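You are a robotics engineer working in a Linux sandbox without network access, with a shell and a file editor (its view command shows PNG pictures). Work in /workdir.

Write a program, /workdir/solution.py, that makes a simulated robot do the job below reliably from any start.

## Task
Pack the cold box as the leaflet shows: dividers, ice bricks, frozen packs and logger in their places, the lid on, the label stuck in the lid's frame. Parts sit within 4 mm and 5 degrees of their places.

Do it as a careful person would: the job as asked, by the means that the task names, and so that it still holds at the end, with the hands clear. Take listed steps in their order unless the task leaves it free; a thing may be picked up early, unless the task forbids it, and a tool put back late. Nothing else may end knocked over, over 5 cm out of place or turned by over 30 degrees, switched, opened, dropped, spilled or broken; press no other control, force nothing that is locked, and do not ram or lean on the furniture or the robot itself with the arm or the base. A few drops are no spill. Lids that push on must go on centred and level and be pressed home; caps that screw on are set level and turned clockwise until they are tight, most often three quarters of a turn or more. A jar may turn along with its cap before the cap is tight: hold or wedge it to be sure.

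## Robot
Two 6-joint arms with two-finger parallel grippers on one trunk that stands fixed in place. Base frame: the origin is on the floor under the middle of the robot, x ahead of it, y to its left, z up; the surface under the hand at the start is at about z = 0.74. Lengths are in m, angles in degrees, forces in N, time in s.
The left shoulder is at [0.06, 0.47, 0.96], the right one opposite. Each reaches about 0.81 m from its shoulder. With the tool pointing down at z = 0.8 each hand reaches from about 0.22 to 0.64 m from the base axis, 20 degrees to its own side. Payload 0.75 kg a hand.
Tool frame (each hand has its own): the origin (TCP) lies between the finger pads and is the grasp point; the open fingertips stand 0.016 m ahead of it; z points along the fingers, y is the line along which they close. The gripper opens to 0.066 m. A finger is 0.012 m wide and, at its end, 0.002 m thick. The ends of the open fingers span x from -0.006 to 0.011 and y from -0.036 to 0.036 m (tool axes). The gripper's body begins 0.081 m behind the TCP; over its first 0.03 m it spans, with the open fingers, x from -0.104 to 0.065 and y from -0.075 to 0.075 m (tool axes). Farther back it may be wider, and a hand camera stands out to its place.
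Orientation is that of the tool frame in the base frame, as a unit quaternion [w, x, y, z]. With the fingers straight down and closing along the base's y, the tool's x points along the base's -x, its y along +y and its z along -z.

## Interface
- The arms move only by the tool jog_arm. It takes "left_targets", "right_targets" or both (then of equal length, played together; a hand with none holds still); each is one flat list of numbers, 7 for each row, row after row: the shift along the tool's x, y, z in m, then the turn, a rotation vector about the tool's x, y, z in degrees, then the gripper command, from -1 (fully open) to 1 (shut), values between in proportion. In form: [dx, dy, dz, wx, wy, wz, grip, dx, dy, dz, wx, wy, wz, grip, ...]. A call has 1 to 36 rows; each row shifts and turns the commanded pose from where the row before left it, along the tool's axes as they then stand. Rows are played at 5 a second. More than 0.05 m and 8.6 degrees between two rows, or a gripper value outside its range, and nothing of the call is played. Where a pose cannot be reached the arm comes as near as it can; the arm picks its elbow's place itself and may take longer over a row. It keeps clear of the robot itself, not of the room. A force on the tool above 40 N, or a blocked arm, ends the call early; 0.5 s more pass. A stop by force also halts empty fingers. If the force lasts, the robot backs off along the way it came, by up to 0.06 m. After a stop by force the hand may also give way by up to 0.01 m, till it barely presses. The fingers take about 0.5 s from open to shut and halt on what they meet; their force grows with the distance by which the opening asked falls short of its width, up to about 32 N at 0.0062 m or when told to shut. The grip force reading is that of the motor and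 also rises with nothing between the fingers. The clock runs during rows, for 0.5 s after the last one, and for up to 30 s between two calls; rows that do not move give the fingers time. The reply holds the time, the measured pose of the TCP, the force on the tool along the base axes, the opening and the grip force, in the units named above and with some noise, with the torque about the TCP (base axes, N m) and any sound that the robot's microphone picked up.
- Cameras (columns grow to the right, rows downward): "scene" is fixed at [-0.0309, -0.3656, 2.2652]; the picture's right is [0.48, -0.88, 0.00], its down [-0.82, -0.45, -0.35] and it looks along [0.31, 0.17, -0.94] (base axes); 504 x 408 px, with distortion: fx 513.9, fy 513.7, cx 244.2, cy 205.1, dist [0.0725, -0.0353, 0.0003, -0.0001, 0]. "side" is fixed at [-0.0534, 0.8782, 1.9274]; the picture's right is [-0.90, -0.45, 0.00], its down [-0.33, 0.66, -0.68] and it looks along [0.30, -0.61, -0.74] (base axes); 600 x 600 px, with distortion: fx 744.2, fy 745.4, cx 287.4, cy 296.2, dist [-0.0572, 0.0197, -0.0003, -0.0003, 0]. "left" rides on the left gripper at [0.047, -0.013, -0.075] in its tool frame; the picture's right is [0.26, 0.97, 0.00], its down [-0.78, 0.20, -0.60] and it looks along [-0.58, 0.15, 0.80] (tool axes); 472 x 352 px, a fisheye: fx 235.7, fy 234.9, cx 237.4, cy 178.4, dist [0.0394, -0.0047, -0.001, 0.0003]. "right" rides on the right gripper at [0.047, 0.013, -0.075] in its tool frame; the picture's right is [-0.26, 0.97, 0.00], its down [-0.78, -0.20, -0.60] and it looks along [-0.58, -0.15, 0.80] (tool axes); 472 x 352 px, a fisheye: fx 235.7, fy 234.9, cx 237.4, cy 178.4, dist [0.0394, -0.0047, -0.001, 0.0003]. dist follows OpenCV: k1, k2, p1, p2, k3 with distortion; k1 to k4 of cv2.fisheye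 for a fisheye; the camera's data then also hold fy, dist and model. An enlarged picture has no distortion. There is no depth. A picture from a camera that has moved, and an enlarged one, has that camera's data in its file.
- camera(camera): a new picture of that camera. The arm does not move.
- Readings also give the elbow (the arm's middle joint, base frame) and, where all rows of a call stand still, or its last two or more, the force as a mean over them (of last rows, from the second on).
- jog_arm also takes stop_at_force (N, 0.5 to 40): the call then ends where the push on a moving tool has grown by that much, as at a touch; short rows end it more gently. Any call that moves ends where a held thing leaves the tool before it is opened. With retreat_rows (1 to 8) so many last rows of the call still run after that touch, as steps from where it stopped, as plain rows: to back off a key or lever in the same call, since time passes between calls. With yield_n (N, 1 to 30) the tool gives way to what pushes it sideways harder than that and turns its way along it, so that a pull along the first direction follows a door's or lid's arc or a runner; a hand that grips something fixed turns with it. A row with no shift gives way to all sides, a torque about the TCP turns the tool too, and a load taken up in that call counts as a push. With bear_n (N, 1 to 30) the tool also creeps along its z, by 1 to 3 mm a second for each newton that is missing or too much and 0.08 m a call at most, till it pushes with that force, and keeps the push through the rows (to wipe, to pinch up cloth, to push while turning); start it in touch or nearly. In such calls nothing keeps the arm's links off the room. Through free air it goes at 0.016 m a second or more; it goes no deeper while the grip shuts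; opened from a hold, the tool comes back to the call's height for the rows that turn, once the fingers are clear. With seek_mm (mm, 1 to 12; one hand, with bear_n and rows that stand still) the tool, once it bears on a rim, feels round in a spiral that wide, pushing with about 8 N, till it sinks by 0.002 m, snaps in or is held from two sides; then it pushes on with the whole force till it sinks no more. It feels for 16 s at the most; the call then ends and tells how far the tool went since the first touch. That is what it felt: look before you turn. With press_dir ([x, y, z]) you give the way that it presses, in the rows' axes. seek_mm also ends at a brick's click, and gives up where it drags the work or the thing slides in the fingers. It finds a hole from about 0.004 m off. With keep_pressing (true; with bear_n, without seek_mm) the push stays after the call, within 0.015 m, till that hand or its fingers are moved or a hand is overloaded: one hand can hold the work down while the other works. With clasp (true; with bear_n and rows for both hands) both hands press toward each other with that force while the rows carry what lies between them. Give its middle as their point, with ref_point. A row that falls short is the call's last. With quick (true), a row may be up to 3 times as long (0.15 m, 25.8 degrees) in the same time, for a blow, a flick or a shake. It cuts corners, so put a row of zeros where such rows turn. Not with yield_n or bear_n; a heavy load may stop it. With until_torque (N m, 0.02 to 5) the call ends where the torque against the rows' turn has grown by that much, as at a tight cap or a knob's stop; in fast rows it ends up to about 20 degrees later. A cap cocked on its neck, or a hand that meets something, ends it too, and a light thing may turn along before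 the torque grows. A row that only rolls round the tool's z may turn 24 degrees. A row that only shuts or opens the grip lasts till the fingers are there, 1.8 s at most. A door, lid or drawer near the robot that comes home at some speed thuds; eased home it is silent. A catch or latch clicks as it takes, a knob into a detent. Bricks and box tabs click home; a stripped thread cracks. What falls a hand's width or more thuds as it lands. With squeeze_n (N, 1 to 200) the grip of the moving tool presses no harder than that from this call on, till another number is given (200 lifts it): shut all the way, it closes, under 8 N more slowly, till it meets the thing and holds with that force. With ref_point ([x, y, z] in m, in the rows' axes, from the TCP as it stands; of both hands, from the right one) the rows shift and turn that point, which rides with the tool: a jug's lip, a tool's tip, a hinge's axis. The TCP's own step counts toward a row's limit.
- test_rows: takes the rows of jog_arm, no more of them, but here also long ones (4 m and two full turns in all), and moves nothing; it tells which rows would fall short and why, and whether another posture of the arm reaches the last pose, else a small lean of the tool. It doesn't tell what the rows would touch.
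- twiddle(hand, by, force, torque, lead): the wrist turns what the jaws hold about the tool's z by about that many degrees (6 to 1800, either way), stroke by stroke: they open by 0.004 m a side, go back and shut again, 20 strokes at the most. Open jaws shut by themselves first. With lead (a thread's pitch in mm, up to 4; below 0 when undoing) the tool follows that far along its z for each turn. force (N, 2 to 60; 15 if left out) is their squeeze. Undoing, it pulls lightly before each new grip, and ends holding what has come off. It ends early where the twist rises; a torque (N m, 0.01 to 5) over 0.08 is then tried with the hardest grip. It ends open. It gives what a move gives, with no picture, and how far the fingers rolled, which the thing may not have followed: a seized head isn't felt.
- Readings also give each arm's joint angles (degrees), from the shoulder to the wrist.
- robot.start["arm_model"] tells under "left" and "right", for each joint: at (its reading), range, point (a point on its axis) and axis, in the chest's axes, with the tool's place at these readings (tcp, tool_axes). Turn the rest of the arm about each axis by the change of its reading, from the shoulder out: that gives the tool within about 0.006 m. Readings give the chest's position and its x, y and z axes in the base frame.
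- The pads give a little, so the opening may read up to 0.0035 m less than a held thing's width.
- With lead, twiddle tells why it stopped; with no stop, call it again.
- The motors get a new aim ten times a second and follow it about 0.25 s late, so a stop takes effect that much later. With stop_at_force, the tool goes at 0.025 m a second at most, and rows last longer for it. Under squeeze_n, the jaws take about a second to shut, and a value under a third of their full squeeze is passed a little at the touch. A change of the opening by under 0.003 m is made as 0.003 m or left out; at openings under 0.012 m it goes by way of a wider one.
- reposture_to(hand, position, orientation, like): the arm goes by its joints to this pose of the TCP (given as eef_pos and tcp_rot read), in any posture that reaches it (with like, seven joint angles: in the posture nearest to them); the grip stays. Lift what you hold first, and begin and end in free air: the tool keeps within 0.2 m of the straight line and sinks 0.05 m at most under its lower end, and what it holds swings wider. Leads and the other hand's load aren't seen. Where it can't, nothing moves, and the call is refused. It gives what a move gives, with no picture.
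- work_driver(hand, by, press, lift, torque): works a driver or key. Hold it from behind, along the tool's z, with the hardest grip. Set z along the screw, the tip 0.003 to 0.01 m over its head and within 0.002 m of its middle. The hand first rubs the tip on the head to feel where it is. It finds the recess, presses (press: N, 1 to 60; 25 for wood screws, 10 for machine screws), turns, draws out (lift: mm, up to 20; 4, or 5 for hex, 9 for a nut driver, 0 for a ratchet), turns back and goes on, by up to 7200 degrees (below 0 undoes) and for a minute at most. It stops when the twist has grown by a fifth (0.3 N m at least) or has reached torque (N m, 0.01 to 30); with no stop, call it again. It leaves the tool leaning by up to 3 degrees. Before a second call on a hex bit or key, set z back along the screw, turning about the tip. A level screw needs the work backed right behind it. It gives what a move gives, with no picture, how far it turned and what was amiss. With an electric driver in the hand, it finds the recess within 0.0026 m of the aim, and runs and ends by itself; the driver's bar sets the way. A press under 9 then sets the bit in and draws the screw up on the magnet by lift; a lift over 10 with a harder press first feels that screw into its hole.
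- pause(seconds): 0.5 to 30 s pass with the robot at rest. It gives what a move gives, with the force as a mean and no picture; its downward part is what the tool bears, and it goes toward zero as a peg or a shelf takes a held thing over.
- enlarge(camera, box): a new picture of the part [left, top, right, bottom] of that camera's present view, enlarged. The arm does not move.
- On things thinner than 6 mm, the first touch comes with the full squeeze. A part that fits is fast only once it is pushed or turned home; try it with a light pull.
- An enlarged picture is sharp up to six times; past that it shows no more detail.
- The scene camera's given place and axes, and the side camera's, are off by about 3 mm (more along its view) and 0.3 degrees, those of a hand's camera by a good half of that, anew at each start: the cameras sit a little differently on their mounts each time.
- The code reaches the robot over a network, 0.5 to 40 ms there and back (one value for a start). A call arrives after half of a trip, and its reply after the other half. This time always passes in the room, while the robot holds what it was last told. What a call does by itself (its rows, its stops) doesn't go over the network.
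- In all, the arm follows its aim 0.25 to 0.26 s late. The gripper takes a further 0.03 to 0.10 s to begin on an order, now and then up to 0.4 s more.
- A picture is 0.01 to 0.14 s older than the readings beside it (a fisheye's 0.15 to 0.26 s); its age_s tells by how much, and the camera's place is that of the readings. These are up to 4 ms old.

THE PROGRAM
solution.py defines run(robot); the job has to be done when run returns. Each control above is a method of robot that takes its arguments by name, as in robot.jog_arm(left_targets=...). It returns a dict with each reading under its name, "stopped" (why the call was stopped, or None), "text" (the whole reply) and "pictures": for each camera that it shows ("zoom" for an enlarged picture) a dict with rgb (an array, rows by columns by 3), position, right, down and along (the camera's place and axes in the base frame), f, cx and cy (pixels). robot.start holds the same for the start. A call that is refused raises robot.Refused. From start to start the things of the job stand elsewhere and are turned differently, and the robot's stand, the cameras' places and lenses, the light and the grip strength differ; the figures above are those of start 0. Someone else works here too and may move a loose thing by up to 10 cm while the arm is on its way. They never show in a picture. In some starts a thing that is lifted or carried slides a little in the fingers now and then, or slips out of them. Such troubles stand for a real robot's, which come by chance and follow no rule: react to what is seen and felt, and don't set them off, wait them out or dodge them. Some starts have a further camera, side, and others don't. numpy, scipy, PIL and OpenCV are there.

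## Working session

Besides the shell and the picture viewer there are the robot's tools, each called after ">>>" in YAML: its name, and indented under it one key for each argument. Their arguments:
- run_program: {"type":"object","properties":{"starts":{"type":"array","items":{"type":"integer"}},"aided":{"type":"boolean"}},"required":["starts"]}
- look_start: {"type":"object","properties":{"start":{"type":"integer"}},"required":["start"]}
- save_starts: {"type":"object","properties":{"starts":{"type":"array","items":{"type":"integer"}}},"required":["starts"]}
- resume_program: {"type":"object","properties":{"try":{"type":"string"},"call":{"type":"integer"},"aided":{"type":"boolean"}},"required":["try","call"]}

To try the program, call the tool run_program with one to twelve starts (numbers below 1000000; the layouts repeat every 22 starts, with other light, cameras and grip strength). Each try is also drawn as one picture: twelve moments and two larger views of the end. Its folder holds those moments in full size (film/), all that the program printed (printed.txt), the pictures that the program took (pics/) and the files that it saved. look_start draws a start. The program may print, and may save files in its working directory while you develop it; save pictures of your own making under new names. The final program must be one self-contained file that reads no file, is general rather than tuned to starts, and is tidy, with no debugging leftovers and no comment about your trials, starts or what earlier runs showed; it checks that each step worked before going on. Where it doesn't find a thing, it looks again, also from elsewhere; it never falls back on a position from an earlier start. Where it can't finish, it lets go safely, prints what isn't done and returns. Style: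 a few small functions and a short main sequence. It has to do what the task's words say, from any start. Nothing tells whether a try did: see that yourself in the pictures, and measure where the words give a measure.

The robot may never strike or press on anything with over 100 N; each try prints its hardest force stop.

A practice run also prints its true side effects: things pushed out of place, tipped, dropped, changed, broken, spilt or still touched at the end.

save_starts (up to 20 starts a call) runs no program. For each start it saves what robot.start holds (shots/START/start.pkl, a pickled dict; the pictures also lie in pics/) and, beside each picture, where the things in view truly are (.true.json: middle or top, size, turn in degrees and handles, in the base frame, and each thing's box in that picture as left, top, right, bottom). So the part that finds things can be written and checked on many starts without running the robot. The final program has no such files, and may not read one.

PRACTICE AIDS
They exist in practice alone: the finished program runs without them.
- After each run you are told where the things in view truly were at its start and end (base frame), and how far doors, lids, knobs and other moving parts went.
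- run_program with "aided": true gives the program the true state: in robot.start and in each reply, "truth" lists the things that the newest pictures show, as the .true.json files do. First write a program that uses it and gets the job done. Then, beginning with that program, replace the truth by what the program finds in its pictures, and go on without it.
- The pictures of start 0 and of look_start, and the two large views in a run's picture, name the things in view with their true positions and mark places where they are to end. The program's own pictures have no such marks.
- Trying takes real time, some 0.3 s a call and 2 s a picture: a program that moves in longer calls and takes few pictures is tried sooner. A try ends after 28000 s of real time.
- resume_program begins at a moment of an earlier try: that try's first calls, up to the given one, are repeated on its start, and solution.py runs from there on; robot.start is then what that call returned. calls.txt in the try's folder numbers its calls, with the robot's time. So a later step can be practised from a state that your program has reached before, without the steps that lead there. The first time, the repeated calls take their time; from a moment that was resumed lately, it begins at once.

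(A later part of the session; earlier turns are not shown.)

View /workdir/v/a.png

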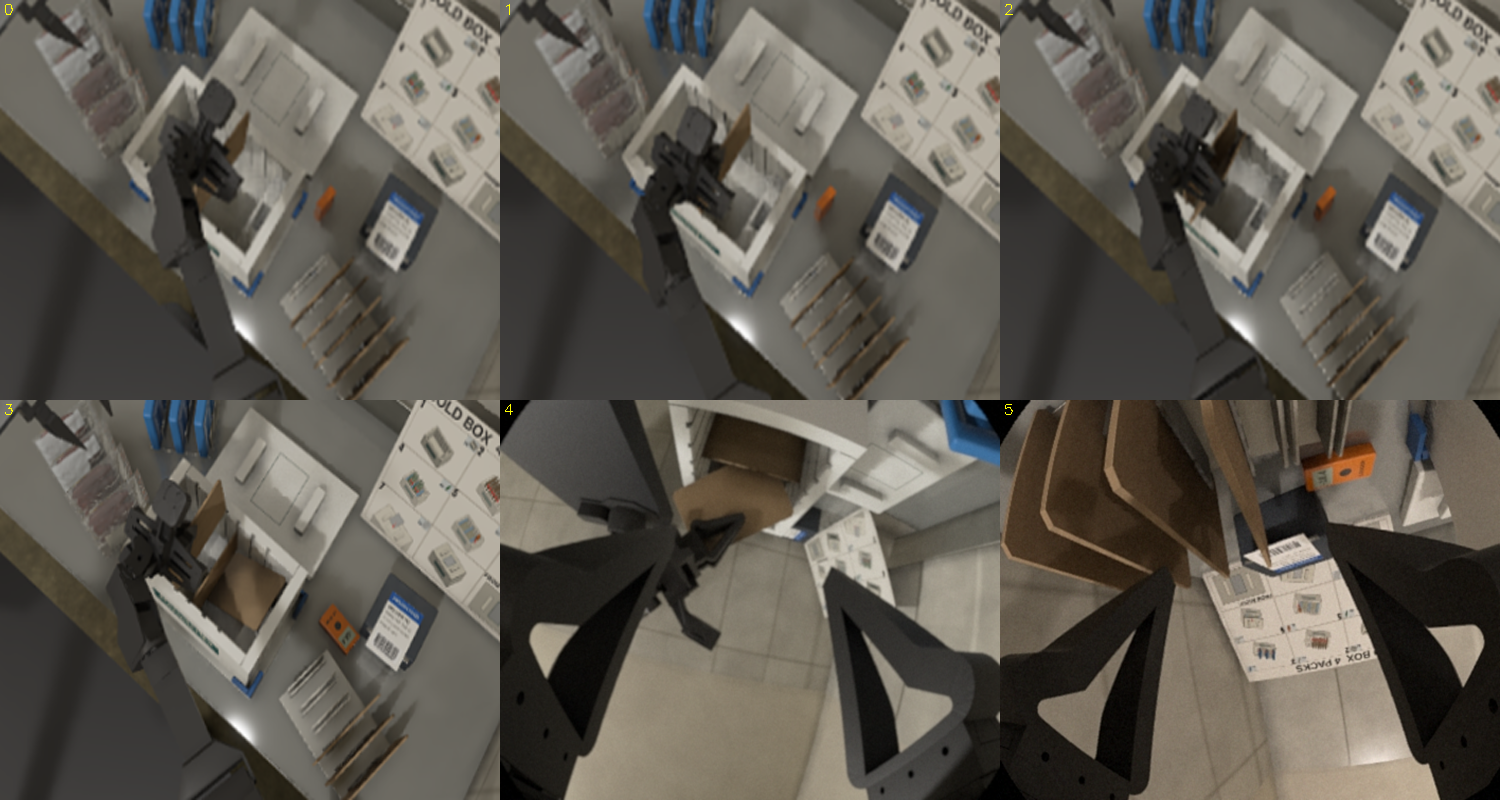

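```bash
cd /workdir && ls && wc -l src/*.py && cat src/a_geom.py src/b_vision.py
```

```text
V.pkl
W.pkl
__pycache__
ba.py
base0.py
cam.py
collect1.py
dev.py
devtail.py
exp1.py
exps
lg.sh
mk.sh
mos.py
pics
runs
shots
solution.py
src
start0
t1.py
t2.py
t3.py
v
   47 src/a_geom.py
  158 src/b_vision.py
  157 src/c_things.py
  186 src/d_arm.py
   39 src/e_scene.py
  587 total
from itertools import product

import cv2
import numpy as np
from scipy.linalg import block_diag
from scipy.spatial import ConvexHull
from scipy.spatial.transform import Rotation

MM, DEG = 0.001, np.pi / 180


# ---------------------------------------------------------------- poses

def pose(x=0.0, y=0.0, z=0.0, rx=0.0, ry=0.0, rz=0.0):
    """The 4 x 4 pose of a shift and a rotation vector."""
    out = np.eye(4)
    out[:3, :3] = cv2.Rodrigues(np.array([rx, ry, rz], float))[0]
    out[:3, 3] = x, y, z
    return out


def six(T):
    """The shift and the rotation vector of a pose."""
    return np.r_[T[:3, 3], Rotation.from_matrix(T[:3, :3]).as_rotvec()]


def apply(T, points):
    return np.asarray(points, float) @ T[:3, :3].T + T[:3, 3]


def nudged(T, step):
    """T shifted along, and turned in its place about, the base's axes."""
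    out = pose(0, 0, 0, *step[3:]) @ T
    out[:3, 3] = T[:3, 3] + step[:3]
    return out


def gap(T, goal):
    """The step that nudges T to the goal."""
    return np.r_[goal[:3, 3] - T[:3, 3], six(goal @ inv(T))[3:]]


def heading(T):
    return np.arctan2(-T[0, 1], T[1, 1])


inv, norm = np.linalg.inv, np.linalg.norm


# ---------------------------------------------------------------- pictures and edge fitting

class View:
    """A picture with its lens and the pose of its camera."""

    def __init__(self, picture):
        self.data = picture
        self.pose = np.eye(4)
        self.pose[:3] = np.column_stack([picture[k] for k in ("right", "down", "along", "position")])
        self.pose = pose(*six(self.pose))
        self.size = np.array(picture["rgb"].shape[1::-1])
        self.log = np.log(cv2.GaussianBlur(picture["rgb"].astype(np.float32), (0, 0), 0.6) + 10)
        if picture.get("model") == "fisheye":
            rows, columns = np.indices(self.log.shape[:2])
            self.log[np.hypot(columns - picture["cx"], rows - picture["cy"]) > 1.09 * picture["f"]] = np.nan

    def pixels(self, points):
        """Where points that are given in the camera's frame show in the picture."""
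        c, (x, y, z) = self.data, np.moveaxis(points, -1, 0)
        if c.get("model") == "fisheye":
            radius = np.hypot(x, y) + 1e-12
            angle = np.arctan2(radius, z)
            scale = angle * np.polyval([*c["dist"][::-1], 1], np.minimum(angle, 1.5) ** 2) / radius
        else:
            scale = 1 / np.maximum(z, 1e-6)
            if c.get("model") == "radial":
                scale = scale * np.polyval([c["dist"][1], c["dist"][0], 1], (x * x + y * y) * scale ** 2)
        return np.stack([c["f"] * x * scale + c["cx"], c.get("fy", c["f"]) * y * scale + c["cy"]], -1)

    def project(self, points):
        return self.pixels(apply(inv(self.pose), points))


def sample(image, pixels):
    """The image at a grid of pixel positions; not a number outside it."""
    grid = np.clip(pixels, -9, 9999).astype(np.float32)
    return cv2.remap(image, grid[..., 0], grid[..., 1], cv2.INTER_LINEAR, borderValue=(np.nan,) * 3)


def edge_hits(view, pixels, normals, contrast, reach):
    """The four clearest edges across each model point: their offsets in pixels and strengths from 0 to 1."""
    offsets = np.arange(-reach - 2, reach + 3)
    line = pixels[:, None] + offsets[:, None] * normals[:, None]
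    along = normals[:, None, ::-1] * [1.5, -1.5]
    profile = np.mean([sample(view.log, line + k * along) for k in (-1, 0, 1)], 0)
    slope = profile[:, 2:] - profile[:, :-2]
    signed = np.einsum("nmc,nc->nm", slope, contrast[:, :3])
    rise = np.nan_to_num(np.maximum(signed, 0) + contrast[:, 3:] * norm(slope, axis=2))
    before, at, after = rise[:, :-2], rise[:, 1:-1], rise[:, 2:]
    strength = np.where((at > before) & (at >= after), at ** 2 / (at ** 2 + 0.06 ** 2), 0)
    offset = offsets[2:-2] + np.clip((after - before) / np.maximum(4 * at - 2 * before - 2 * after, 1e-6), -0.5, 0.5)
    best = np.argsort(-strength, 1)[:, :4]
    return np.take_along_axis(offset, best, 1), np.take_along_axis(strength, best, 1)


def settle(slopes, offset, strength, weight, here, tries, fine):
    """The change of the unknowns (in units of their spread) that best lays the model points on edges."""
    count = len(here)
    starts = np.random.default_rng(0).normal(size=(tries, count)) * 1.3 - here
    starts[0] = 0

    def pull(steps, width):
        miss = offset - (steps @ slopes.T)[..., None]
        return miss, strength * np.exp(-0.5 * (miss / width) ** 2)

    def merit(steps, width):
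        return pull(steps, width)[1].max(2) @ weight - 0.5 * ((here + steps) ** 2).sum(1)

    width = max(fine, 0.4 * np.median(norm(slopes, axis=1))) if tries > 1 else 1.5 * fine
    steps = starts[np.argsort(-merit(starts, width))[:40]]
    for width in np.geomspace(width, fine, 14):
        miss, near = pull(steps, width)
        trust = weight / (near.sum(2) + 0.3) / fine ** 2
        normal = (slopes.T * (trust * near.sum(2))[:, None]) @ slopes + np.eye(count)
        push = (trust * (near * miss).sum(2)) @ slopes - here - steps
        steps = steps + np.linalg.solve(normal, push[..., None])[..., 0]
    best = np.argmax(merit(steps, fine))
    return steps[best], inv(normal[best])


def fit(view, things, place, spread, blockers=(), tries=1500, fine=0.8):
    """Lays the edges of things on a picture.

    place(unknowns) sets the poses of the camera and the things; spread is how far each unknown may be
    off. Gives the unknowns, their covariance and, for each thing, the share of its edge points in view
    that were found and their number.
    """
    spread = np.diag(spread) if np.ndim(spread) == 1 else spread
    here = np.zeros(len(spread))

    def shown(unknowns, aside=0):
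        place(spread @ unknowns)
        points = [e[:, :3] + bool(aside) * 0.2 * MM * e[:, aside:aside + 3] for e in edges]
        return view.project(np.concatenate([apply(t.pose, p) for t, p in zip(things, points)]))

    for starts in (tries, 1, 1):
        place(spread @ here)
        edges = [t.outline(view, [*things, *blockers]) for t in things]
        owner = np.repeat(np.arange(len(things)), [len(e) for e in edges])
        if len(owner) < 8:
            return spread @ here, spread @ spread.T, [(0.0, 0)] * len(things)
        pixels = shown(here)
        tangent, inward = shown(here, 3) - pixels, shown(here, 6) - pixels
        normals = tangent[:, ::-1] * [1, -1] / (norm(tangent, axis=1)[:, None] + 1e-12)
        normals *= np.where((normals * inward).sum(1) < 0, -1, 1)[:, None]
        moves = np.array([shown(here + 0.01 * unit) - pixels for unit in np.eye(len(here))])
        slopes = (moves * normals).sum(2).T / 0.01
        reach = int(np.clip(3 * np.percentile(norm(slopes, axis=1), 80), 5, 60)) if starts > 1 else int(5 * fine)
        offset, strength = edge_hits(view, pixels, normals, np.concatenate(edges)[:, 9:13], reach)
        weight = 0.5 * np.minimum(1, 4 * norm(tangent, axis=1)) * np.array([t.weight for t in things])[owner]
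        step, covariance = settle(slopes, offset, strength, weight, here, starts, fine)
        here = here + step
    place(spread @ here)
    found = ((abs(offset - (slopes @ step)[:, None]) < 1.8 * fine) & (strength > 0.3)).any(1)
    view.marks = getattr(view, "marks", []) + [(shown(here), found)]  # DEV
    hits = np.bincount(owner, found, len(things))
    return spread @ here, spread @ covariance @ spread.T, [(h / max(len(e), 1), h) for h, e in zip(hits, edges)]


def search(view, things, arrange, middle, span, turns, cell=2 * MM):
    """The pose near the middle at which the things, set by arrange(pose), best match the picture."""
    reach, margin = round(span / cell), round(0.24 / cell)
    ticks = np.arange(-2 * (reach + margin), 2 * (reach + margin) + 1) * cell / 2
    plane = np.stack([*np.meshgrid(ticks, ticks), np.zeros((len(ticks),) * 2)], -1) + middle
    flat = cv2.GaussianBlur(sample(view.log, view.project(plane)), (0, 0), 1.0)
    slope = np.nan_to_num([cv2.Sobel(flat, -1, 1 - k, k) / 2 for k in (0, 1)])
    eye, maps, best = view.pose[:3, 3], {}, (-1, None)

    def cells(points):
        return (eye + (points - eye) * ((middle[2] - eye[2]) / (points[:, 2:] - eye[2])) - middle)[:, :2] / cell

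    def strength(sector, *contrast):
        across = slope[0] * np.float32(np.cos(sector * np.pi / 12)) + slope[1] * np.float32(np.sin(sector * np.pi / 12))
        square = (across ** 2).sum(2)
        rise = np.maximum(across @ np.float32(contrast[:3]), 0) + np.float32(contrast[3]) * np.sqrt(square)
        rise *= (square / ((slope ** 2).sum((0, 3)) + 1e-9)) ** 3
        return cv2.GaussianBlur(cv2.dilate(rise ** 2 / (rise ** 2 + 0.1 ** 2), None), (0, 0), 1.0)[::2, ::2].copy()

    for turn in turns:
        arrange(pose(*middle, rz=turn))
        score, count = np.zeros((2 * reach + 1,) * 2, np.float32), 0
        for thing in things:
            edges = thing.outline(view, things)
            at, ahead, inside = (cells(apply(thing.pose, edges[:, :3] + k * MM)) for k in (0, edges[:, 3:6], edges[:, 6:9]))
            normals = (ahead - at)[:, ::-1] * [1, -1]
            normals *= np.where((normals * (inside - at)).sum(1) < 0, -1, 1)[:, None]
            for (i, j), normal, edge in zip(np.clip(at.round().astype(int) + margin, 0, 2 * margin), normals, edges):
                key = (round(np.arctan2(normal[1], normal[0]) * 12 / np.pi) % 24, *edge[9:13])
                if key not in maps:
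                    maps[key] = strength(*key)
                score += maps[key][j:j + 2 * reach + 1, i:i + 2 * reach + 1]
            count += len(edges)
        _, top, _, (i, j) = cv2.minMaxLoc(score / max(count, 1))
        if top > best[0]:
            best = top, pose(*(middle + np.array([i - reach, j - reach, 0]) * cell), rz=turn)
    return best[1]
```

```bash
cd /workdir && cat src/c_things.py src/d_arm.py
```

```text
# ---------------------------------------------------------------- the things and their edges

TABLE, RIM, FLOOR = 0.740, 0.905, 0.763
GROOVES = np.array([109, 71, 33, 3, -35, -73]) * MM
POCKET = -0.1187

# How the inner side of an edge differs from the outer: in log red, green and blue, and in any way.
BRIGHT, DARK, ANY = (0.33, 0.33, 0.33, 0), (-0.33, -0.33, -0.33, 0), (0, 0, 0, 0.5)
WARM, BLUE = (1, 0, -1, 0), (-0.7, 0, 0.7, 0)


def line(a, b, inward, contrast, faces=(0,) * 6, radius=0.0, pitch=4 * MM):
    """Points along an edge: place, tangent, inward direction, contrast, normals of the faces beside it, radius."""
    a, b = np.array(a, float), np.array(b, float)
    count = max(1, round(norm(b - a) / pitch))
    rest = np.r_[(b - a) / norm(b - a), inward, contrast, faces, radius]
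    return [np.r_[a + (b - a) * (i + 0.5) / count, rest] for i in range(count)]


def rectangle(half_x, half_y, z, contrast, x=0.0, y=0.0):
    out = []
    for s in (-1, 1):
        out += line((x + s * half_x, y - half_y, z), (x + s * half_x, y + half_y, z), (-s, 0, 0), contrast)
        out += line((x - half_x, y + s * half_y, z), (x + half_x, y + s * half_y, z), (0, -s, 0), contrast)
    return out


def prism(profile, half, contrast, radius=0.0, y=0.0):
    """The edges and the corners of an anticlockwise (x, z) profile drawn out along y, grown by the radius."""
    edges, across = [], np.array([0, 1.0, 0])
    ring = np.array([(x, y, z) for x, z in profile])
    normals = np.cross(across, np.roll(ring, -1, 0) - ring)
    normals /= norm(normals, axis=1)[:, None]
    for a, b, normal, before in zip(ring, np.roll(ring, -1, 0), normals, np.roll(normals, 1, 0)):
        edges += line(a - half * across, a + half * across, -normal - before, contrast, (*normal, *before), radius)
        for side in (across, -across):
            edges += line(a + half * side, b + half * side, -normal - side, contrast, (*normal, *side), radius)
    grown = radius * np.r_[np.eye(3), -np.eye(3)]
    return edges, [a + s * half * across + g for a in ring for s in (-1, 1) for g in grown]


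def block(half_x, half_y, top, bottom, contrast, radius, y=0.0):
    x, high, low = half_x - radius, top - radius, bottom + radius
    return prism([(-x, low), (x, low), (x, high), (-x, high)], half_y - radius, contrast, radius, y)


def corners(a, b):
    return list(product(*zip(a, b)))


class Thing:
    """Something with a pose, edges to find it by and convex solids that hide what lies behind it.

    Its frame lies in the middle of its top, with z up.
    """

    def __init__(self, name, edges, solids, weight=1.0):
        self.name, self.pose, self.weight = name, np.eye(4), weight
        self.edges = np.array(edges).reshape(-1, 20)
        self.solids = [np.unique(ConvexHull(s).equations.round(6), axis=0) + [0, 0, 0, 0.2 * MM] for s in solids]

    def hides(self, eye, points):
        start = apply(inv(self.pose), eye)
        rays = apply(inv(self.pose), points) - start
        out = np.zeros(len(points), bool)
        for planes in self.solids:
            speed = rays @ planes[:, :3].T + 1e-12
            cuts = -(planes[:, :3] @ start + planes[:, 3]) / speed
            enters, leaves = np.where(speed < 0, cuts, 0).max(1), np.where(speed > 0, cuts, 1).min(1)
            out |= enters < leaves
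        return out

    def outline(self, view, blockers):
        """The edge points that the view shows; an edge between two faces counts where it is a silhouette."""
        eye = view.pose[:3, 3]
        rays = apply(inv(self.pose), eye) - self.edges[:, :3]
        lift = self.edges[:, 19]
        keep = ((rays * self.edges[:, 13:16]).sum(1) - lift) * ((rays * self.edges[:, 16:19]).sum(1) - lift) <= 0
        edges, rays = self.edges[keep], rays[keep]
        tangent, radius = edges[:, 3:6], edges[:, 19:]
        rays -= tangent * (rays * tangent).sum(1)[:, None]
        far = norm(rays, axis=1)[:, None] + 1e-9
        aside = np.cross(rays, tangent) / far
        aside *= -np.sign((aside * edges[:, 6:9]).sum(1))[:, None]
        edges[:, :3] += radius * (aside * np.sqrt(np.maximum(1 - (radius / far) ** 2, 0)) + rays * radius / far ** 2)
        points = apply(self.pose, edges[:, :3])
        if not len(points):
            return edges
        seen = np.isfinite(sample(view.log, view.project(points)[:, None])[:, 0, 0])
        for thing in blockers:
            seen[seen] = ~thing.hides(eye, points[seen])
        return edges[seen]


def make_box():
    floor, shelf = FLOOR - RIM, -0.063
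    edges = rectangle(0.100, 0.159, 0, ANY) + rectangle(0.0805, 0.1395, 0, DARK) + rectangle(0.078, 0.137, -0.004, DARK)
    edges += rectangle(0.0243, 0.0103, shelf, DARK, y=POCKET)
    solids = [corners((-0.1, -0.159, TABLE - RIM), (0.1, 0.159, floor)), corners((-0.1, -0.137, floor), (0.1, -0.101, shelf))]
    wall = [(0, floor), (0, -0.004), (0.0025, 0), (0.022, 0), (0.022, floor)]
    for s in (-1, 1):
        solids.append([(s * (0.078 + out), y, z) for out, z in wall for y in (-0.159, 0.159)])
        solids.append([(x, s * (0.137 + out), z) for out, z in wall for x in (-0.1, 0.1)])
        for y in GROOVES:
            edges += line((s * 0.0835, y - 0.004, 0), (s * 0.0835, y + 0.004, 0), (-s, 0, 0), DARK)
            for t in (-1, 1):
                edges += line((s * 0.0805, y + t * 0.0047, 0), (s * 0.0835, y + t * 0.0047, 0), (0, -t, 0), DARK)
                edges += line((s * 0.078, y + t * 0.0023, -0.01), (s * 0.078, y + t * 0.0023, floor + 0.01), (0, -t, 0), DARK, pitch=0.01)
    return Thing("box", edges, solids)


def make_divider():
    x, cut, low = 0.0825, 0.005, -0.110
    profile = [(cut - x, low), (x - cut, low), (x, low + cut), (x, -cut), (x - cut, 0), (cut - x, 0), (-x, -cut), (-x, low + cut)]
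    edges, solid = prism(profile, 0.002, WARM)
    return Thing("divider", edges + rectangle(x - cut, 0.002, 0, BRIGHT), [solid])


def make_brick():
    edges, solid = block(0.075, 0.011, 0, -0.122, BLUE, 0.006)
    return Thing("brick", edges, [solid])


def make_pack():
    edges, solid = block(0.075, 0.002, 0, -0.128, ANY, 0.0)
    return Thing("pack", edges, [solid + corners((-0.05, -0.015, -0.01), (0.035, 0.015, -0.118))], 0.01)


def make_logger():
    edges, solid = block(0.023, 0.009, 0, -0.085, WARM, 0.003)
    return Thing("logger", edges, [solid])


def make_lid():
    edges, plate = block(0.100, 0.159, 0, -0.020, ANY, 0.003)
    edges += rectangle(0.062, 0.043, 0, DARK) + rectangle(0.0605, 0.0415, 0, BRIGHT)
    handles = [block(0.05, 0.011, 0.022, -0.004, ANY, 0.003, y) for y in (-0.085, 0.085)]
    return Thing("lid", edges + handles[0][0] + handles[1][0], [plate, handles[0][1], handles[1][1]])


def make_label():
    x, y, band = 0.057, 0.038, 0.0342
    edges = line((-x, -y, 0), (-x, y, 0), (1, 0, 0), BRIGHT) + rectangle((x - band) / 2, y, 0, BLUE, x=(x + band) / 2)
    for s in (-1, 1):
        edges += line((-x, s * y, 0), (band, s * y, 0), (0, -s, 0), BRIGHT)
    return Thing("label", edges, [])


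def make_finger(side):
    """A finger in the tool's frame as it stands when shut."""
    front, back, outer, low_back, low_outer = np.array([(8.5, 0, 16), (-1.2, 0, 16), (8.5, 2.1, 16), (-9.8, 2.3, -8), (13.1, 11.9, -6.5)]) * [MM, side * MM, MM]
    edges = line(front, back, (0, 0, -1), DARK, pitch=1.5 * MM) + line(back, low_back, (1, 0, 0), DARK, pitch=2 * MM)
    edges += line(outer, low_outer, (0, -side, 0), DARK, pitch=2 * MM)
    root = corners((-0.025, side * 0.005, -0.036), (0.026, side * 0.029, -0.07))
    return Thing("finger", edges, [[front, back, outer, *root]])


# ---------------------------------------------------------------- the arms

OPEN, STRETCH = 0.066, 0.600
STIFFNESS = np.array([100, 150, 150, 35, 35, 20])


def tool(x, y, z, pitch, yaw=0.0):
    """The tool's pose with its fingers down, leant forward by pitch and turned by yaw."""
    return pose(x, y, z, rz=yaw) @ pose(ry=np.pi - pitch)


class Arm:
    """One arm. It learns from its camera how far the true pose lies from the reading, and leads each
    joint by its friction."""

    def __init__(self, robot, side):
        self.robot, self.side, self.sign = robot, side, 1 if side == "left" else -1
        self.shoulder = np.add(robot.start["chest position"], robot.start["arm_model"][side]["point"][1])
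        self.held = None
        self.read(robot.start)
        self.aim, self.asked = self.felt, OPEN
        self.mount = inv(self.felt) @ View(robot.start["pictures"][side]).pose
        self.fingers = [make_finger(1), make_finger(-1)]
        self.error = np.zeros(22)
        self.doubt = np.diag(np.r_[[2 * DEG] * 6, [1.5 * DEG] * 4, [5 * MM] * 3, [0.4 * DEG] * 3, [3 * MM] * 3, [1 * DEG] * 3] ** 2)
        self.local = np.zeros(6)
        self.trim = np.zeros(6)
        self.hold, self.load = None, 0.0

    def read(self, reply):
        self.reply = reply
        w, *xyz = reply[self.side + "_tcp_rot"]
        self.felt = pose(*reply[self.side + "_eef_pos"], *Rotation.from_quat([*xyz, w]).as_rotvec())
        self.opening, self.force = reply[self.side + "_opening"], np.array(reply[self.side + "_contact_force"])

    def stretch(self, T):
        return norm(apply(T, (0, 0, -0.2)) - self.shoulder)

    def jacobian(self, T):
        """How each joint moves the tool at this pose."""
        wrist, span = apply(T, (0, 0, -0.2)), self.stretch(T)
        out = (wrist - self.shoulder) / span
        hinge = np.cross((0, 0, 1), out) / norm(out[:2])
        along = (0.306 ** 2 - 0.3 ** 2 + span ** 2) / (2 * span)
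        elbow = self.shoulder + along * out + np.sqrt(max(0.306 ** 2 - along ** 2, 1e-4)) * np.cross(out, hinge)
        forearm = (wrist - elbow) / norm(wrist - elbow)
        bend = np.cross(forearm, T[:3, 2])
        axes = np.array([(0, 0, 1), hinge, hinge, forearm, bend / (norm(bend) + 1e-9), T[:3, 2]])
        origins = np.array([self.shoulder, self.shoulder, elbow, wrist, wrist, wrist])
        return np.c_[np.cross(axes, T[:3, 3] - origins), axes].T

    def error_terms(self, T):
        """How the tool is moved by joint offsets, sag, a misplaced base and a misplaced hand."""
        joints = self.jacobian(T)
        base = np.eye(6)
        base[:3, 3:] = np.cross(np.eye(3), T[:3, 3] - (0.4, 0, 0.9)).T
        return np.c_[joints, (joints * joints[2] / 0.3)[:, 1:5], base, np.kron(np.eye(2), T[:3, :3])]

    def offset(self, T):
        return self.error_terms(T) @ self.error + self.local

    @property
    def pose(self):
        return nudged(self.felt, self.offset(self.felt))

    def reading_for(self, goal):
        guess = goal
        for _ in range(3):
            guess = nudged(goal, -self.offset(guess))
        return guess

    def joint_gap(self, T, goal):
        joints, scale = self.jacobian(T), np.array([1, 1, 1, 0.04, 0.04, 0.04])
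        return np.linalg.solve(joints.T * scale @ joints + 1e-5 * np.eye(6), joints.T * scale @ gap(T, goal))

    def dead_band(self, T):
        """How far each joint's aim has to lead before the joint follows."""
        lever = norm((apply(T, (0, 0, -0.2)) - self.shoulder)[:2])
        return np.array([0.2, 1.45 * lever, 0.46, 0.15, 0.15, 0.25]) * DEG

    def play(self, aims, **options):
        """Plays one call of aims; gives the reason if it was stopped."""
        rows = []
        for aim in aims:
            step = six(inv(self.aim) @ aim)
            rows += [*step[:3], *step[3:] / DEG, 1 - 2 * self.asked / OPEN]
            self.aim = aim
        self.read(self.robot.jog_arm(**{self.side + "_targets": [float(v) for v in rows]}, **options))
        if self.reply["stopped"] or norm(gap(self.felt, self.aim)[:3]) > 0.05:
            log("STOP", self.side, self.reply["stopped"], gap(self.felt, self.aim) / U)  # DEV
            self.aim = self.felt
        return self.reply["stopped"]

    def move(self, *goals, speed=0.15, wobble=0.0, **options):
        """Goes in straight lines through the true poses given; gives the reason if it was stopped."""
        path = [self.felt]
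        for goal in goals:
            start = path[-1]
            step = gap(start, self.reading_for(goal))
            count = int(np.ceil(1.3 * max(norm(step[:3]) / (0.2 * speed), norm(step[3:]) / (6.5 * DEG))))
            for share in np.linspace(0, 1, count + 1)[1:]:
                T = nudged(start, step * (share - 0.3 * np.sin(2 * np.pi * share) / (2 * np.pi)))
                T[:3, 3] -= (apply(T, (0, 0, -0.2)) - self.shoulder) * max(0, 1 - STRETCH / self.stretch(T))
                path.append(T)
        aims = []
        for before, T in zip(path, path[1:]):
            way = self.joint_gap(before, T)
            joints = self.jacobian(T)
            lead = self.dead_band(T) * np.tanh(way / (0.05 * DEG)) + self.load * joints[2] / STIFFNESS
            lead[3:5] += wobble * np.sin((len(path) - 2 - len(aims) + np.arange(2)) * np.pi / 2) * (T is not path[-1])
            aims.append(nudged(T, self.trim + joints @ lead))
        aims.append(aims[-1])
        for first in range(0, len(aims), 36):
            if self.play(aims[first:first + 36], **options):
                return self.reply["stopped"]
        JL.append((self.side, self.load, self.joint_gap(self.felt, self.aim), self.jacobian(self.felt).T @ np.r_[self.force, self.reply[self.side + "_wrist_torque"]], way, self.jacobian(self.felt)[2], self.joint_gap(path[-1], self.felt), len(path), speed))  # DEV
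        log(" mv", self.side[0], self.reply["t"], np.round(self.pose[:3, 3], 3), "miss", np.round(gap(goals[-1], self.pose) / U, 1), "F", self.force, self.opening)  # DEV

    def settle(self, goal, within=0.8 * MM):
        """Comes down to the goal again and again in the same way, trimming the aim till it arrives that near."""
        above = nudged(goal, np.r_[(0, 0, 0.010) - 0.010 * goal[:3, 2], 0, 0, 0])
        for _ in range(4):
            self.move(nudged(above, np.r_[0.008 * goal[:3, 0], 0, 0, 0]), nudged(goal, [0, 0, 0.008, 0, 0, 0]), goal, speed=0.05)
            miss = gap(self.pose, goal)
            if norm(miss * [0.7, 1, 0.4, 0.1, 0.1, 0.1]) < within:
                break
            self.trim += miss

    def grip(self, opening, rows=4, **options):
        self.asked = opening
        self.play([self.aim] * rows, **options)
        log(" grip", self.side[0], self.opening, self.reply[self.side + "_grasp_force"])  # DEV

    def picture(self, box=None):
        if box is None:
            view = View(seen(self.robot.camera(camera=self.side))["pictures"][self.side])
        else:
            view = View(self.robot.enlarge(camera=self.side, box=[int(v) for v in box])["pictures"]["zoom"])
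        return view

    def place(self, view=None):
        """Puts what rides on the hand where the hand is."""
        hand = self.pose
        for finger, side in zip(self.fingers, (1, -1)):
            finger.pose = hand @ pose(y=side * self.opening / 2)
        if self.held:
            self.held.pose = hand @ self.hold
        if view:
            view.pose = hand @ self.mount

    def find_mount(self, view):
        """Finds from the fingertips how the camera sits on the hand."""
        given = self.mount

        def place(step):
            self.mount = nudged(given, step)
            self.place(view)

        return fit(view, self.fingers, place, [2.5 * MM] * 3 + [0.15 * DEG] * 3)

    def locate(self, view, things, loose=None, slack=np.zeros(6), blockers=()):
        """Finds the hand's true pose among the things, and that of one loose thing; gives the fit's scores."""
        terms = self.error_terms(self.felt)
        noise = np.diag(np.r_[[1.2 * MM] * 3, [0.3 * DEG] * 3] ** 2)
        prior = terms @ self.doubt @ terms.T + noise
        was = self.hold if loose is self.held else loose and loose.pose

        def place(step):
            self.local = step[:6]
            if loose and loose is self.held:
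                self.hold = was @ pose(*step[6:])
            elif loose:
                loose.pose = was @ pose(*step[6:])
            self.place(view)

        spread = block_diag(np.linalg.cholesky(prior), np.diag(slack))
        step, covariance, scores = fit(view, things, place, spread, [*self.fingers, *blockers])
        gain = self.doubt @ terms.T @ inv(prior)
        self.error = self.error + gain @ step[:6]
        self.doubt = self.doubt - gain @ (prior - covariance[:6, :6]) @ gain.T
        self.local = step[:6] - terms @ gain @ step[:6]
        log("  loc", self.side[0], np.round(step[:6] / U, 1), "sd", np.round(np.sqrt(np.diag(covariance))[:6] / U, 1), "off", np.round(self.offset(self.felt) / U, 1), loose and np.round(step[6:] / U, 1), " ".join(f"{t.name[:2]}{s:.2f}/{h:.0f}" for t, (s, h) in zip(things, scores) if h > 8))  # DEV
        note(view, self, things)  # DEV
        return dict(zip(things, scores))
```

```bash
cd /workdir && cat src/e_scene.py devtail.py exp1.py exps/ins1.py mk.sh lg.sh dev.py
```

```text
# ---------------------------------------------------------------- the table as the scene camera shows it

# For each kind: its model, their number, their spacing, the height of their tops and the side of the table.
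KINDS = {
    "box": (make_box, 1, 0, RIM, 0),
    "lid": (make_lid, 1, 0, TABLE + 0.028, 0),
    "divider": (make_divider, 6, 0.040, TABLE + 0.114, -1),
    "brick": (make_brick, 3, 0.058, TABLE + 0.126, 1),
    "pack": (make_pack, 4, 0.064, TABLE + 0.132, 1),
    "logger": (make_logger, 1, 0, TABLE + 0.085, -1),
    "label": (make_label, 1, 0, TABLE + 0.075, -1),
}


def close_up(robot, middle, half, camera="scene"):
    wide = View(robot.start["pictures"][camera])
    at, reach = wide.project(middle), half / norm(middle - wide.pose[:3, 3]) * wide.data["f"] * wide.size / wide.size[1]
    box = np.r_[np.maximum(at - reach, 0), np.minimum(at + reach, wide.size)]
    return View(seen(robot.enlarge(camera=camera, box=[int(v) for v in box]))["pictures"]["zoom"])


def survey(robot, row, others):
    """Finds a row of like things; tells whether it did."""
    _, _, spacing, top, side = KINDS[row[0].name]

    def arrange(T):
        for i, thing in enumerate(row):
            thing.pose = T @ pose(y=spacing * (i - (len(row) - 1) / 2))

    middle = np.array([0.52, 0.32 * side, top])
    turns = np.arange(-45, 46, 3) if side else np.arange(-15, 16, 1.5)
    rough = search(close_up(robot, middle, 0.29), row, arrange, middle, 0.21, turns * DEG, 3 * MM)
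    size = np.hypot(abs(row[0].edges[:, 0]).max(), abs(row[0].edges[:, 1]).max() + spacing * (len(row) - 1) / 2)
    view = close_up(robot, rough[:3, 3] - (0, 0, 0.03), max(size + 0.015, 0.09))
    scores = fit(view, row, lambda u: arrange(rough @ pose(u[0], u[1], rz=u[2])), [3 * MM, 3 * MM, 2 * DEG], others, 300, 1.0)[2]
    log("survey", row[0].name, np.round(six(row[0].pose) / U, 1), np.array(scores)[:, 0]); note(view, None, row, row[0].name)  # DEV
    return min(scores)[0] > 0.4


import pickle, time
np.set_printoptions(precision=3, suppress=True, linewidth=250)
U = np.array([MM] * 3 + [DEG] * 3)
LOG = []
_f = open("log.txt", "w")
def log(*a):
    print(*a, file=_f, flush=True)
def keep(p, **k):
    d = dict(p, **k); d["png"] = cv2.imencode(".png", d.pop("rgb"))[1]; LOG.append(d)
def truth(d, n):
    return [t for t in d.get("truth") or [] if n in t["name"]]
LAST = {}
def seen(reply):
    LAST["truth"] = reply.get("truth"); return reply
def note(view, arm=None, things=(), tag=None):
    k = dict(cam=arm.side, felt=arm.felt, op=arm.opening, hand=arm.pose, t=arm.reply["t"]) if arm else dict(cam="scene")
    keep(view.data, tag=tag or LAST.get("tag", ""), marks=getattr(view, "marks", [])[-1:], pose=view.pose, truth=LAST.get("truth"), things=[(t.name, t.pose) for t in things], **k)
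    log("  pic", len(LOG) - 1)
def step(*a):
    LAST["tag"] = " ".join(map(str, a)); log("##", *a)
def tru(thing, box):
    at = apply(pose(0.411, -0.014, RIM) @ inv(box.pose) @ thing.pose, (0, 0, -dict(divider=0.055, brick=0.061, pack=0.064, logger=0.0425, lid=0.003).get(thing.name, 0)))
    ts = truth(LAST, thing.name)
    if ts:
        t = min(ts, key=lambda t: norm(at - t["centre"]))
        log("  TRUE", t["centre"], t["yaw"], t["tilt"], t["foot_top_z"], "est-true", np.round((at - t["centre"]) / MM, 1), "rot", np.round(six(inv(box.pose) @ thing.pose)[3:] / DEG, 1))
def zoom(robot, middle, half, cam="scene", tag=""):
    wide = View(robot.start["pictures"][cam])
    at = wide.project(np.array(middle)); w = half / norm(middle - wide.pose[:3, 3]) * wide.data["f"] * wide.size / wide.size[1]
    box = np.r_[np.maximum(at - w, 0), np.minimum(at + w, wide.size)]
    d = robot.enlarge(camera=cam, box=[int(v) for v in box]); keep(d["pictures"]["zoom"], tag=tag, cam=cam, truth=d.get("truth"))
    return View(d["pictures"]["zoom"])
def hpic(a, tag, box=None):
    d = a.robot.enlarge(camera=a.side, box=box) if box else a.robot.camera(camera=a.side)
    p = d["pictures"]["zoom" if box else a.side]; keep(p, tag=tag, cam=a.side, felt=a.felt, op=a.opening, q=a.reply[a.side + "_joint angles"], truth=d.get("truth")); return View(p)
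def run(robot):
    try: main(robot)
    finally: pickle.dump(LOG, open("log.pkl", "wb")); pickle.dump(JL, open("jl.pkl", "wb"))
JL = []
def main(robot):
    L, R = Arm(robot, "left"), Arm(robot, "right")
    for a in (L, R): a.move(tool(0.15, 0.17 * a.sign, 1.03, 40 * DEG))
    rows, world = {}, []
    for n, (mk, c, *_) in KINDS.items():
        rows[n] = [mk() for _ in range(c)]
        if n != "pack": survey(robot, rows[n], world)
        world += rows[n]
    box = rows["box"][0]; B = box.pose
    for t, q in zip(rows["pack"], truth(robot.start, "pack")[::-1]):
        t.pose = B @ inv(pose(0.411, -0.014, RIM)) @ pose(*q["centre"][:2], 0.872, rz=(q["yaw"] + 90) * DEG)
    def look(a, t=None, slack=np.zeros(6)):
        a.locate(a.picture(), world, t, np.array(slack) * U)
        if t: tru(t, box)
    def up(T, z=1.04):
        T = T.copy(); T[2, 3] = max(T[2, 3], z); return T
    def watch(a):
        a.asked = OPEN; a.move(up(a.pose), B @ tool(0, 0.25 * a.sign, 0.17, 50 * DEG, -90 * a.sign * DEG))
    for a in (L, R):
        a.move(B @ tool(-0.06, 0.06 * a.sign, 0.07, 10 * DEG)); v = a.picture(); a.find_mount(v); a.locate(v, world)
        watch(a); look(a)
    def job(a, o, t, y, pitch, depth, thick, height, low):
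        step(t.name, y); watch(o)
        g = tool(-0.016 * np.sin(pitch) + 0.0036 * np.cos(pitch) + 0.002, 0, -depth, pitch)
        pre = t.pose @ g @ pose(z=-0.07)
        a.asked = OPEN; a.move(up(a.pose, 0.98), up(pre, 0.98), pre); look(a, t, [2, 2, 1, 1, 0.3, 1])
        a.asked = thick + 0.024; a.move(t.pose @ g @ pose(z=-0.035), t.pose @ g, speed=0.06)
        a.grip(0); a.held, a.hold = t, inv(a.pose) @ t.pose
        e = six(g @ a.hold); log("  in hand", e / U); a.hold = inv(g) @ pose(*(e * [1, 0, 1, 0, 1, 0]))
        a.move(pose(z=0.07) @ a.pose, speed=0.08); a.place()
        aim = lambda h: B @ pose(0, y, height + h) @ inv(a.hold)
        a.move(up(a.pose, aim(0.02)[2, 3]), aim(0.02), aim(0.008)); 
        look(a, t, [2, 1, 2, 1.5, 1.5, 1]); look(o, t, [4, 0.3, 4, 0.1, 4, 0.1]); a.hold = inv(a.pose) @ t.pose; log("  in hand", six(g @ a.hold) / U)
        a.settle(aim(0.005)); look(a, t, [1, 0.5, 1, 0.5, 0.5, 0.5])
        a.move(aim(-0.015), speed=0.03); a.place(); look(o, t, [4, 0.3, 4, 0.1, 4, 0.1])
        a.move(aim(-0.05), speed=0.04); a.place(); look(o, t, [4, 0.3, 4, 0.1, 4, 0.1])
        end = aim(0); end[2, 3] = low
        a.move(end, speed=0.05); a.place(); look(o, t, [4, 0.3, 4, 0.1, 4, 0.1])
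        a.grip(thick + 0.008); log(a.reply["text"][-200:]); a.held = None; t.pose = B @ pose(0, y, FLOOR + height - RIM)
        a.move(up(a.pose, 0.97)); look(o, t, [2, 1, 4, 1, 1, 1])
    D = rows["divider"]
    job(R, L, D[5], GROOVES[5], 25 * DEG, 0.004, 0.004, 0.11, 0.877)
    job(R, L, D[4], GROOVES[3], 40 * DEG, 0.004, 0.004, 0.11, 0.892)
    job(R, L, D[3], GROOVES[2], 45 * DEG, 0.010, 0.004, 0.11, 0.895)
    job(R, L, D[2], GROOVES[4], 30 * DEG, 0.0, 0.004, 0.11, 0.880)
    job(L, R, rows["brick"][0], 0.018, 45 * DEG, 0.006, 0.022, 0.122, 0.897)
    job(L, R, rows["brick"][1], 0.124, 35 * DEG, 0.004, 0.022, 0.122, 0.926)
    job(L, R, rows["pack"][0], -0.016, 42 * DEG, 0.012, 0.03, 0.128, 0.897)
    job(L, R, rows["pack"][3], 0.056, 30 * DEG, 0.012, 0.03, 0.128, 0.897)
#!/bin/sh
cd /workdir && cat src/*.py devtail.py exp1.py exps/$1.py > solution.py && python -m py_compile solution.py
#!/bin/bash
# lg.sh run start from to : compact log
f=$(printf "runs/%03d_start%s/log.txt" $1 $2)
sed -n "/$3/,/$4/p" $f | sed -E 's/\[ +/[/g; s/ +/ /g; s/ \]/]/g; s/ sd \[[^]]*\]//; s/ off \[[^]]*\]//; s/-0\.([] ])/0\1/g; s/([0-9])\.([] ])/\1\2/g' | cut -c1-${5:-130} | sed -z 's/\n pic/ #/g'
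import glob,pickle,json,time,sys,os
from mos import mos
for f in sorted(glob.glob('/workdir/src/*.py')): exec(compile(open(f).read(),f,'exec'))
np.set_printoptions(precision=2,suppress=True,linewidth=220)
U=np.array([MM]*3+[DEG]*3)
def draw(v,k=2,marks=None):
    im=cv2.resize(v.data['rgb'] if hasattr(v,'log') else v,None,fx=k,fy=k,interpolation=cv2.INTER_CUBIC).copy()
    for px,f in (marks if marks is not None else getattr(v,'marks',[])[-1:]):
        for p,g in zip(px,f): cv2.circle(im,tuple(np.round(((np.clip(p,-99,9999)+0.5)*k-0.5)*16).astype(int).tolist()),14,(0,255,0) if g else (255,0,0),-1,cv2.LINE_AA,4)
    return im
def log(*a): print(*a)
def folder(r,s=None): return sorted(glob.glob(f'/workdir/runs/{r:03d}_*' if s is None else f'/workdir/runs/{r:03d}_start{s}'))[0]
def load(r,s=None):
    z=pickle.load(open(folder(r,s)+'/log.pkl','rb'))
    for p in z:
        if 'png' in p: p['rgb']=cv2.imdecode(p.pop('png'),1)
    return z
def startof(r): return int(sorted(glob.glob(f'/workdir/runs/{r:03d}_*'))[0].split('start')[1].split('_')[0])
def true0(s,n): return [t for t in json.load(open(f'/workdir/shots/{s%22}/pics/000_scene.true.json'))['things'] if n in t['name']]
class Fake:
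    def __init__(s,n): s.start=pickle.load(open(f'/workdir/shots/{n}/start.pkl','rb'))
def note(*a,**k): pass
def show(r,s,idx,name='v/a.png',n=4,size=(472,352),marks=True):
    z=load(r,s);idx=[i for i in idx if i<len(z)]
    mos([draw(z[i]['rgb'],2,z[i].get('marks',[]) if marks else []) for i in idx],name,n=n,size=size,labels=[f"{i} {z[i]['cam'][0]} {z[i]['tag']}" for i in idx])
```

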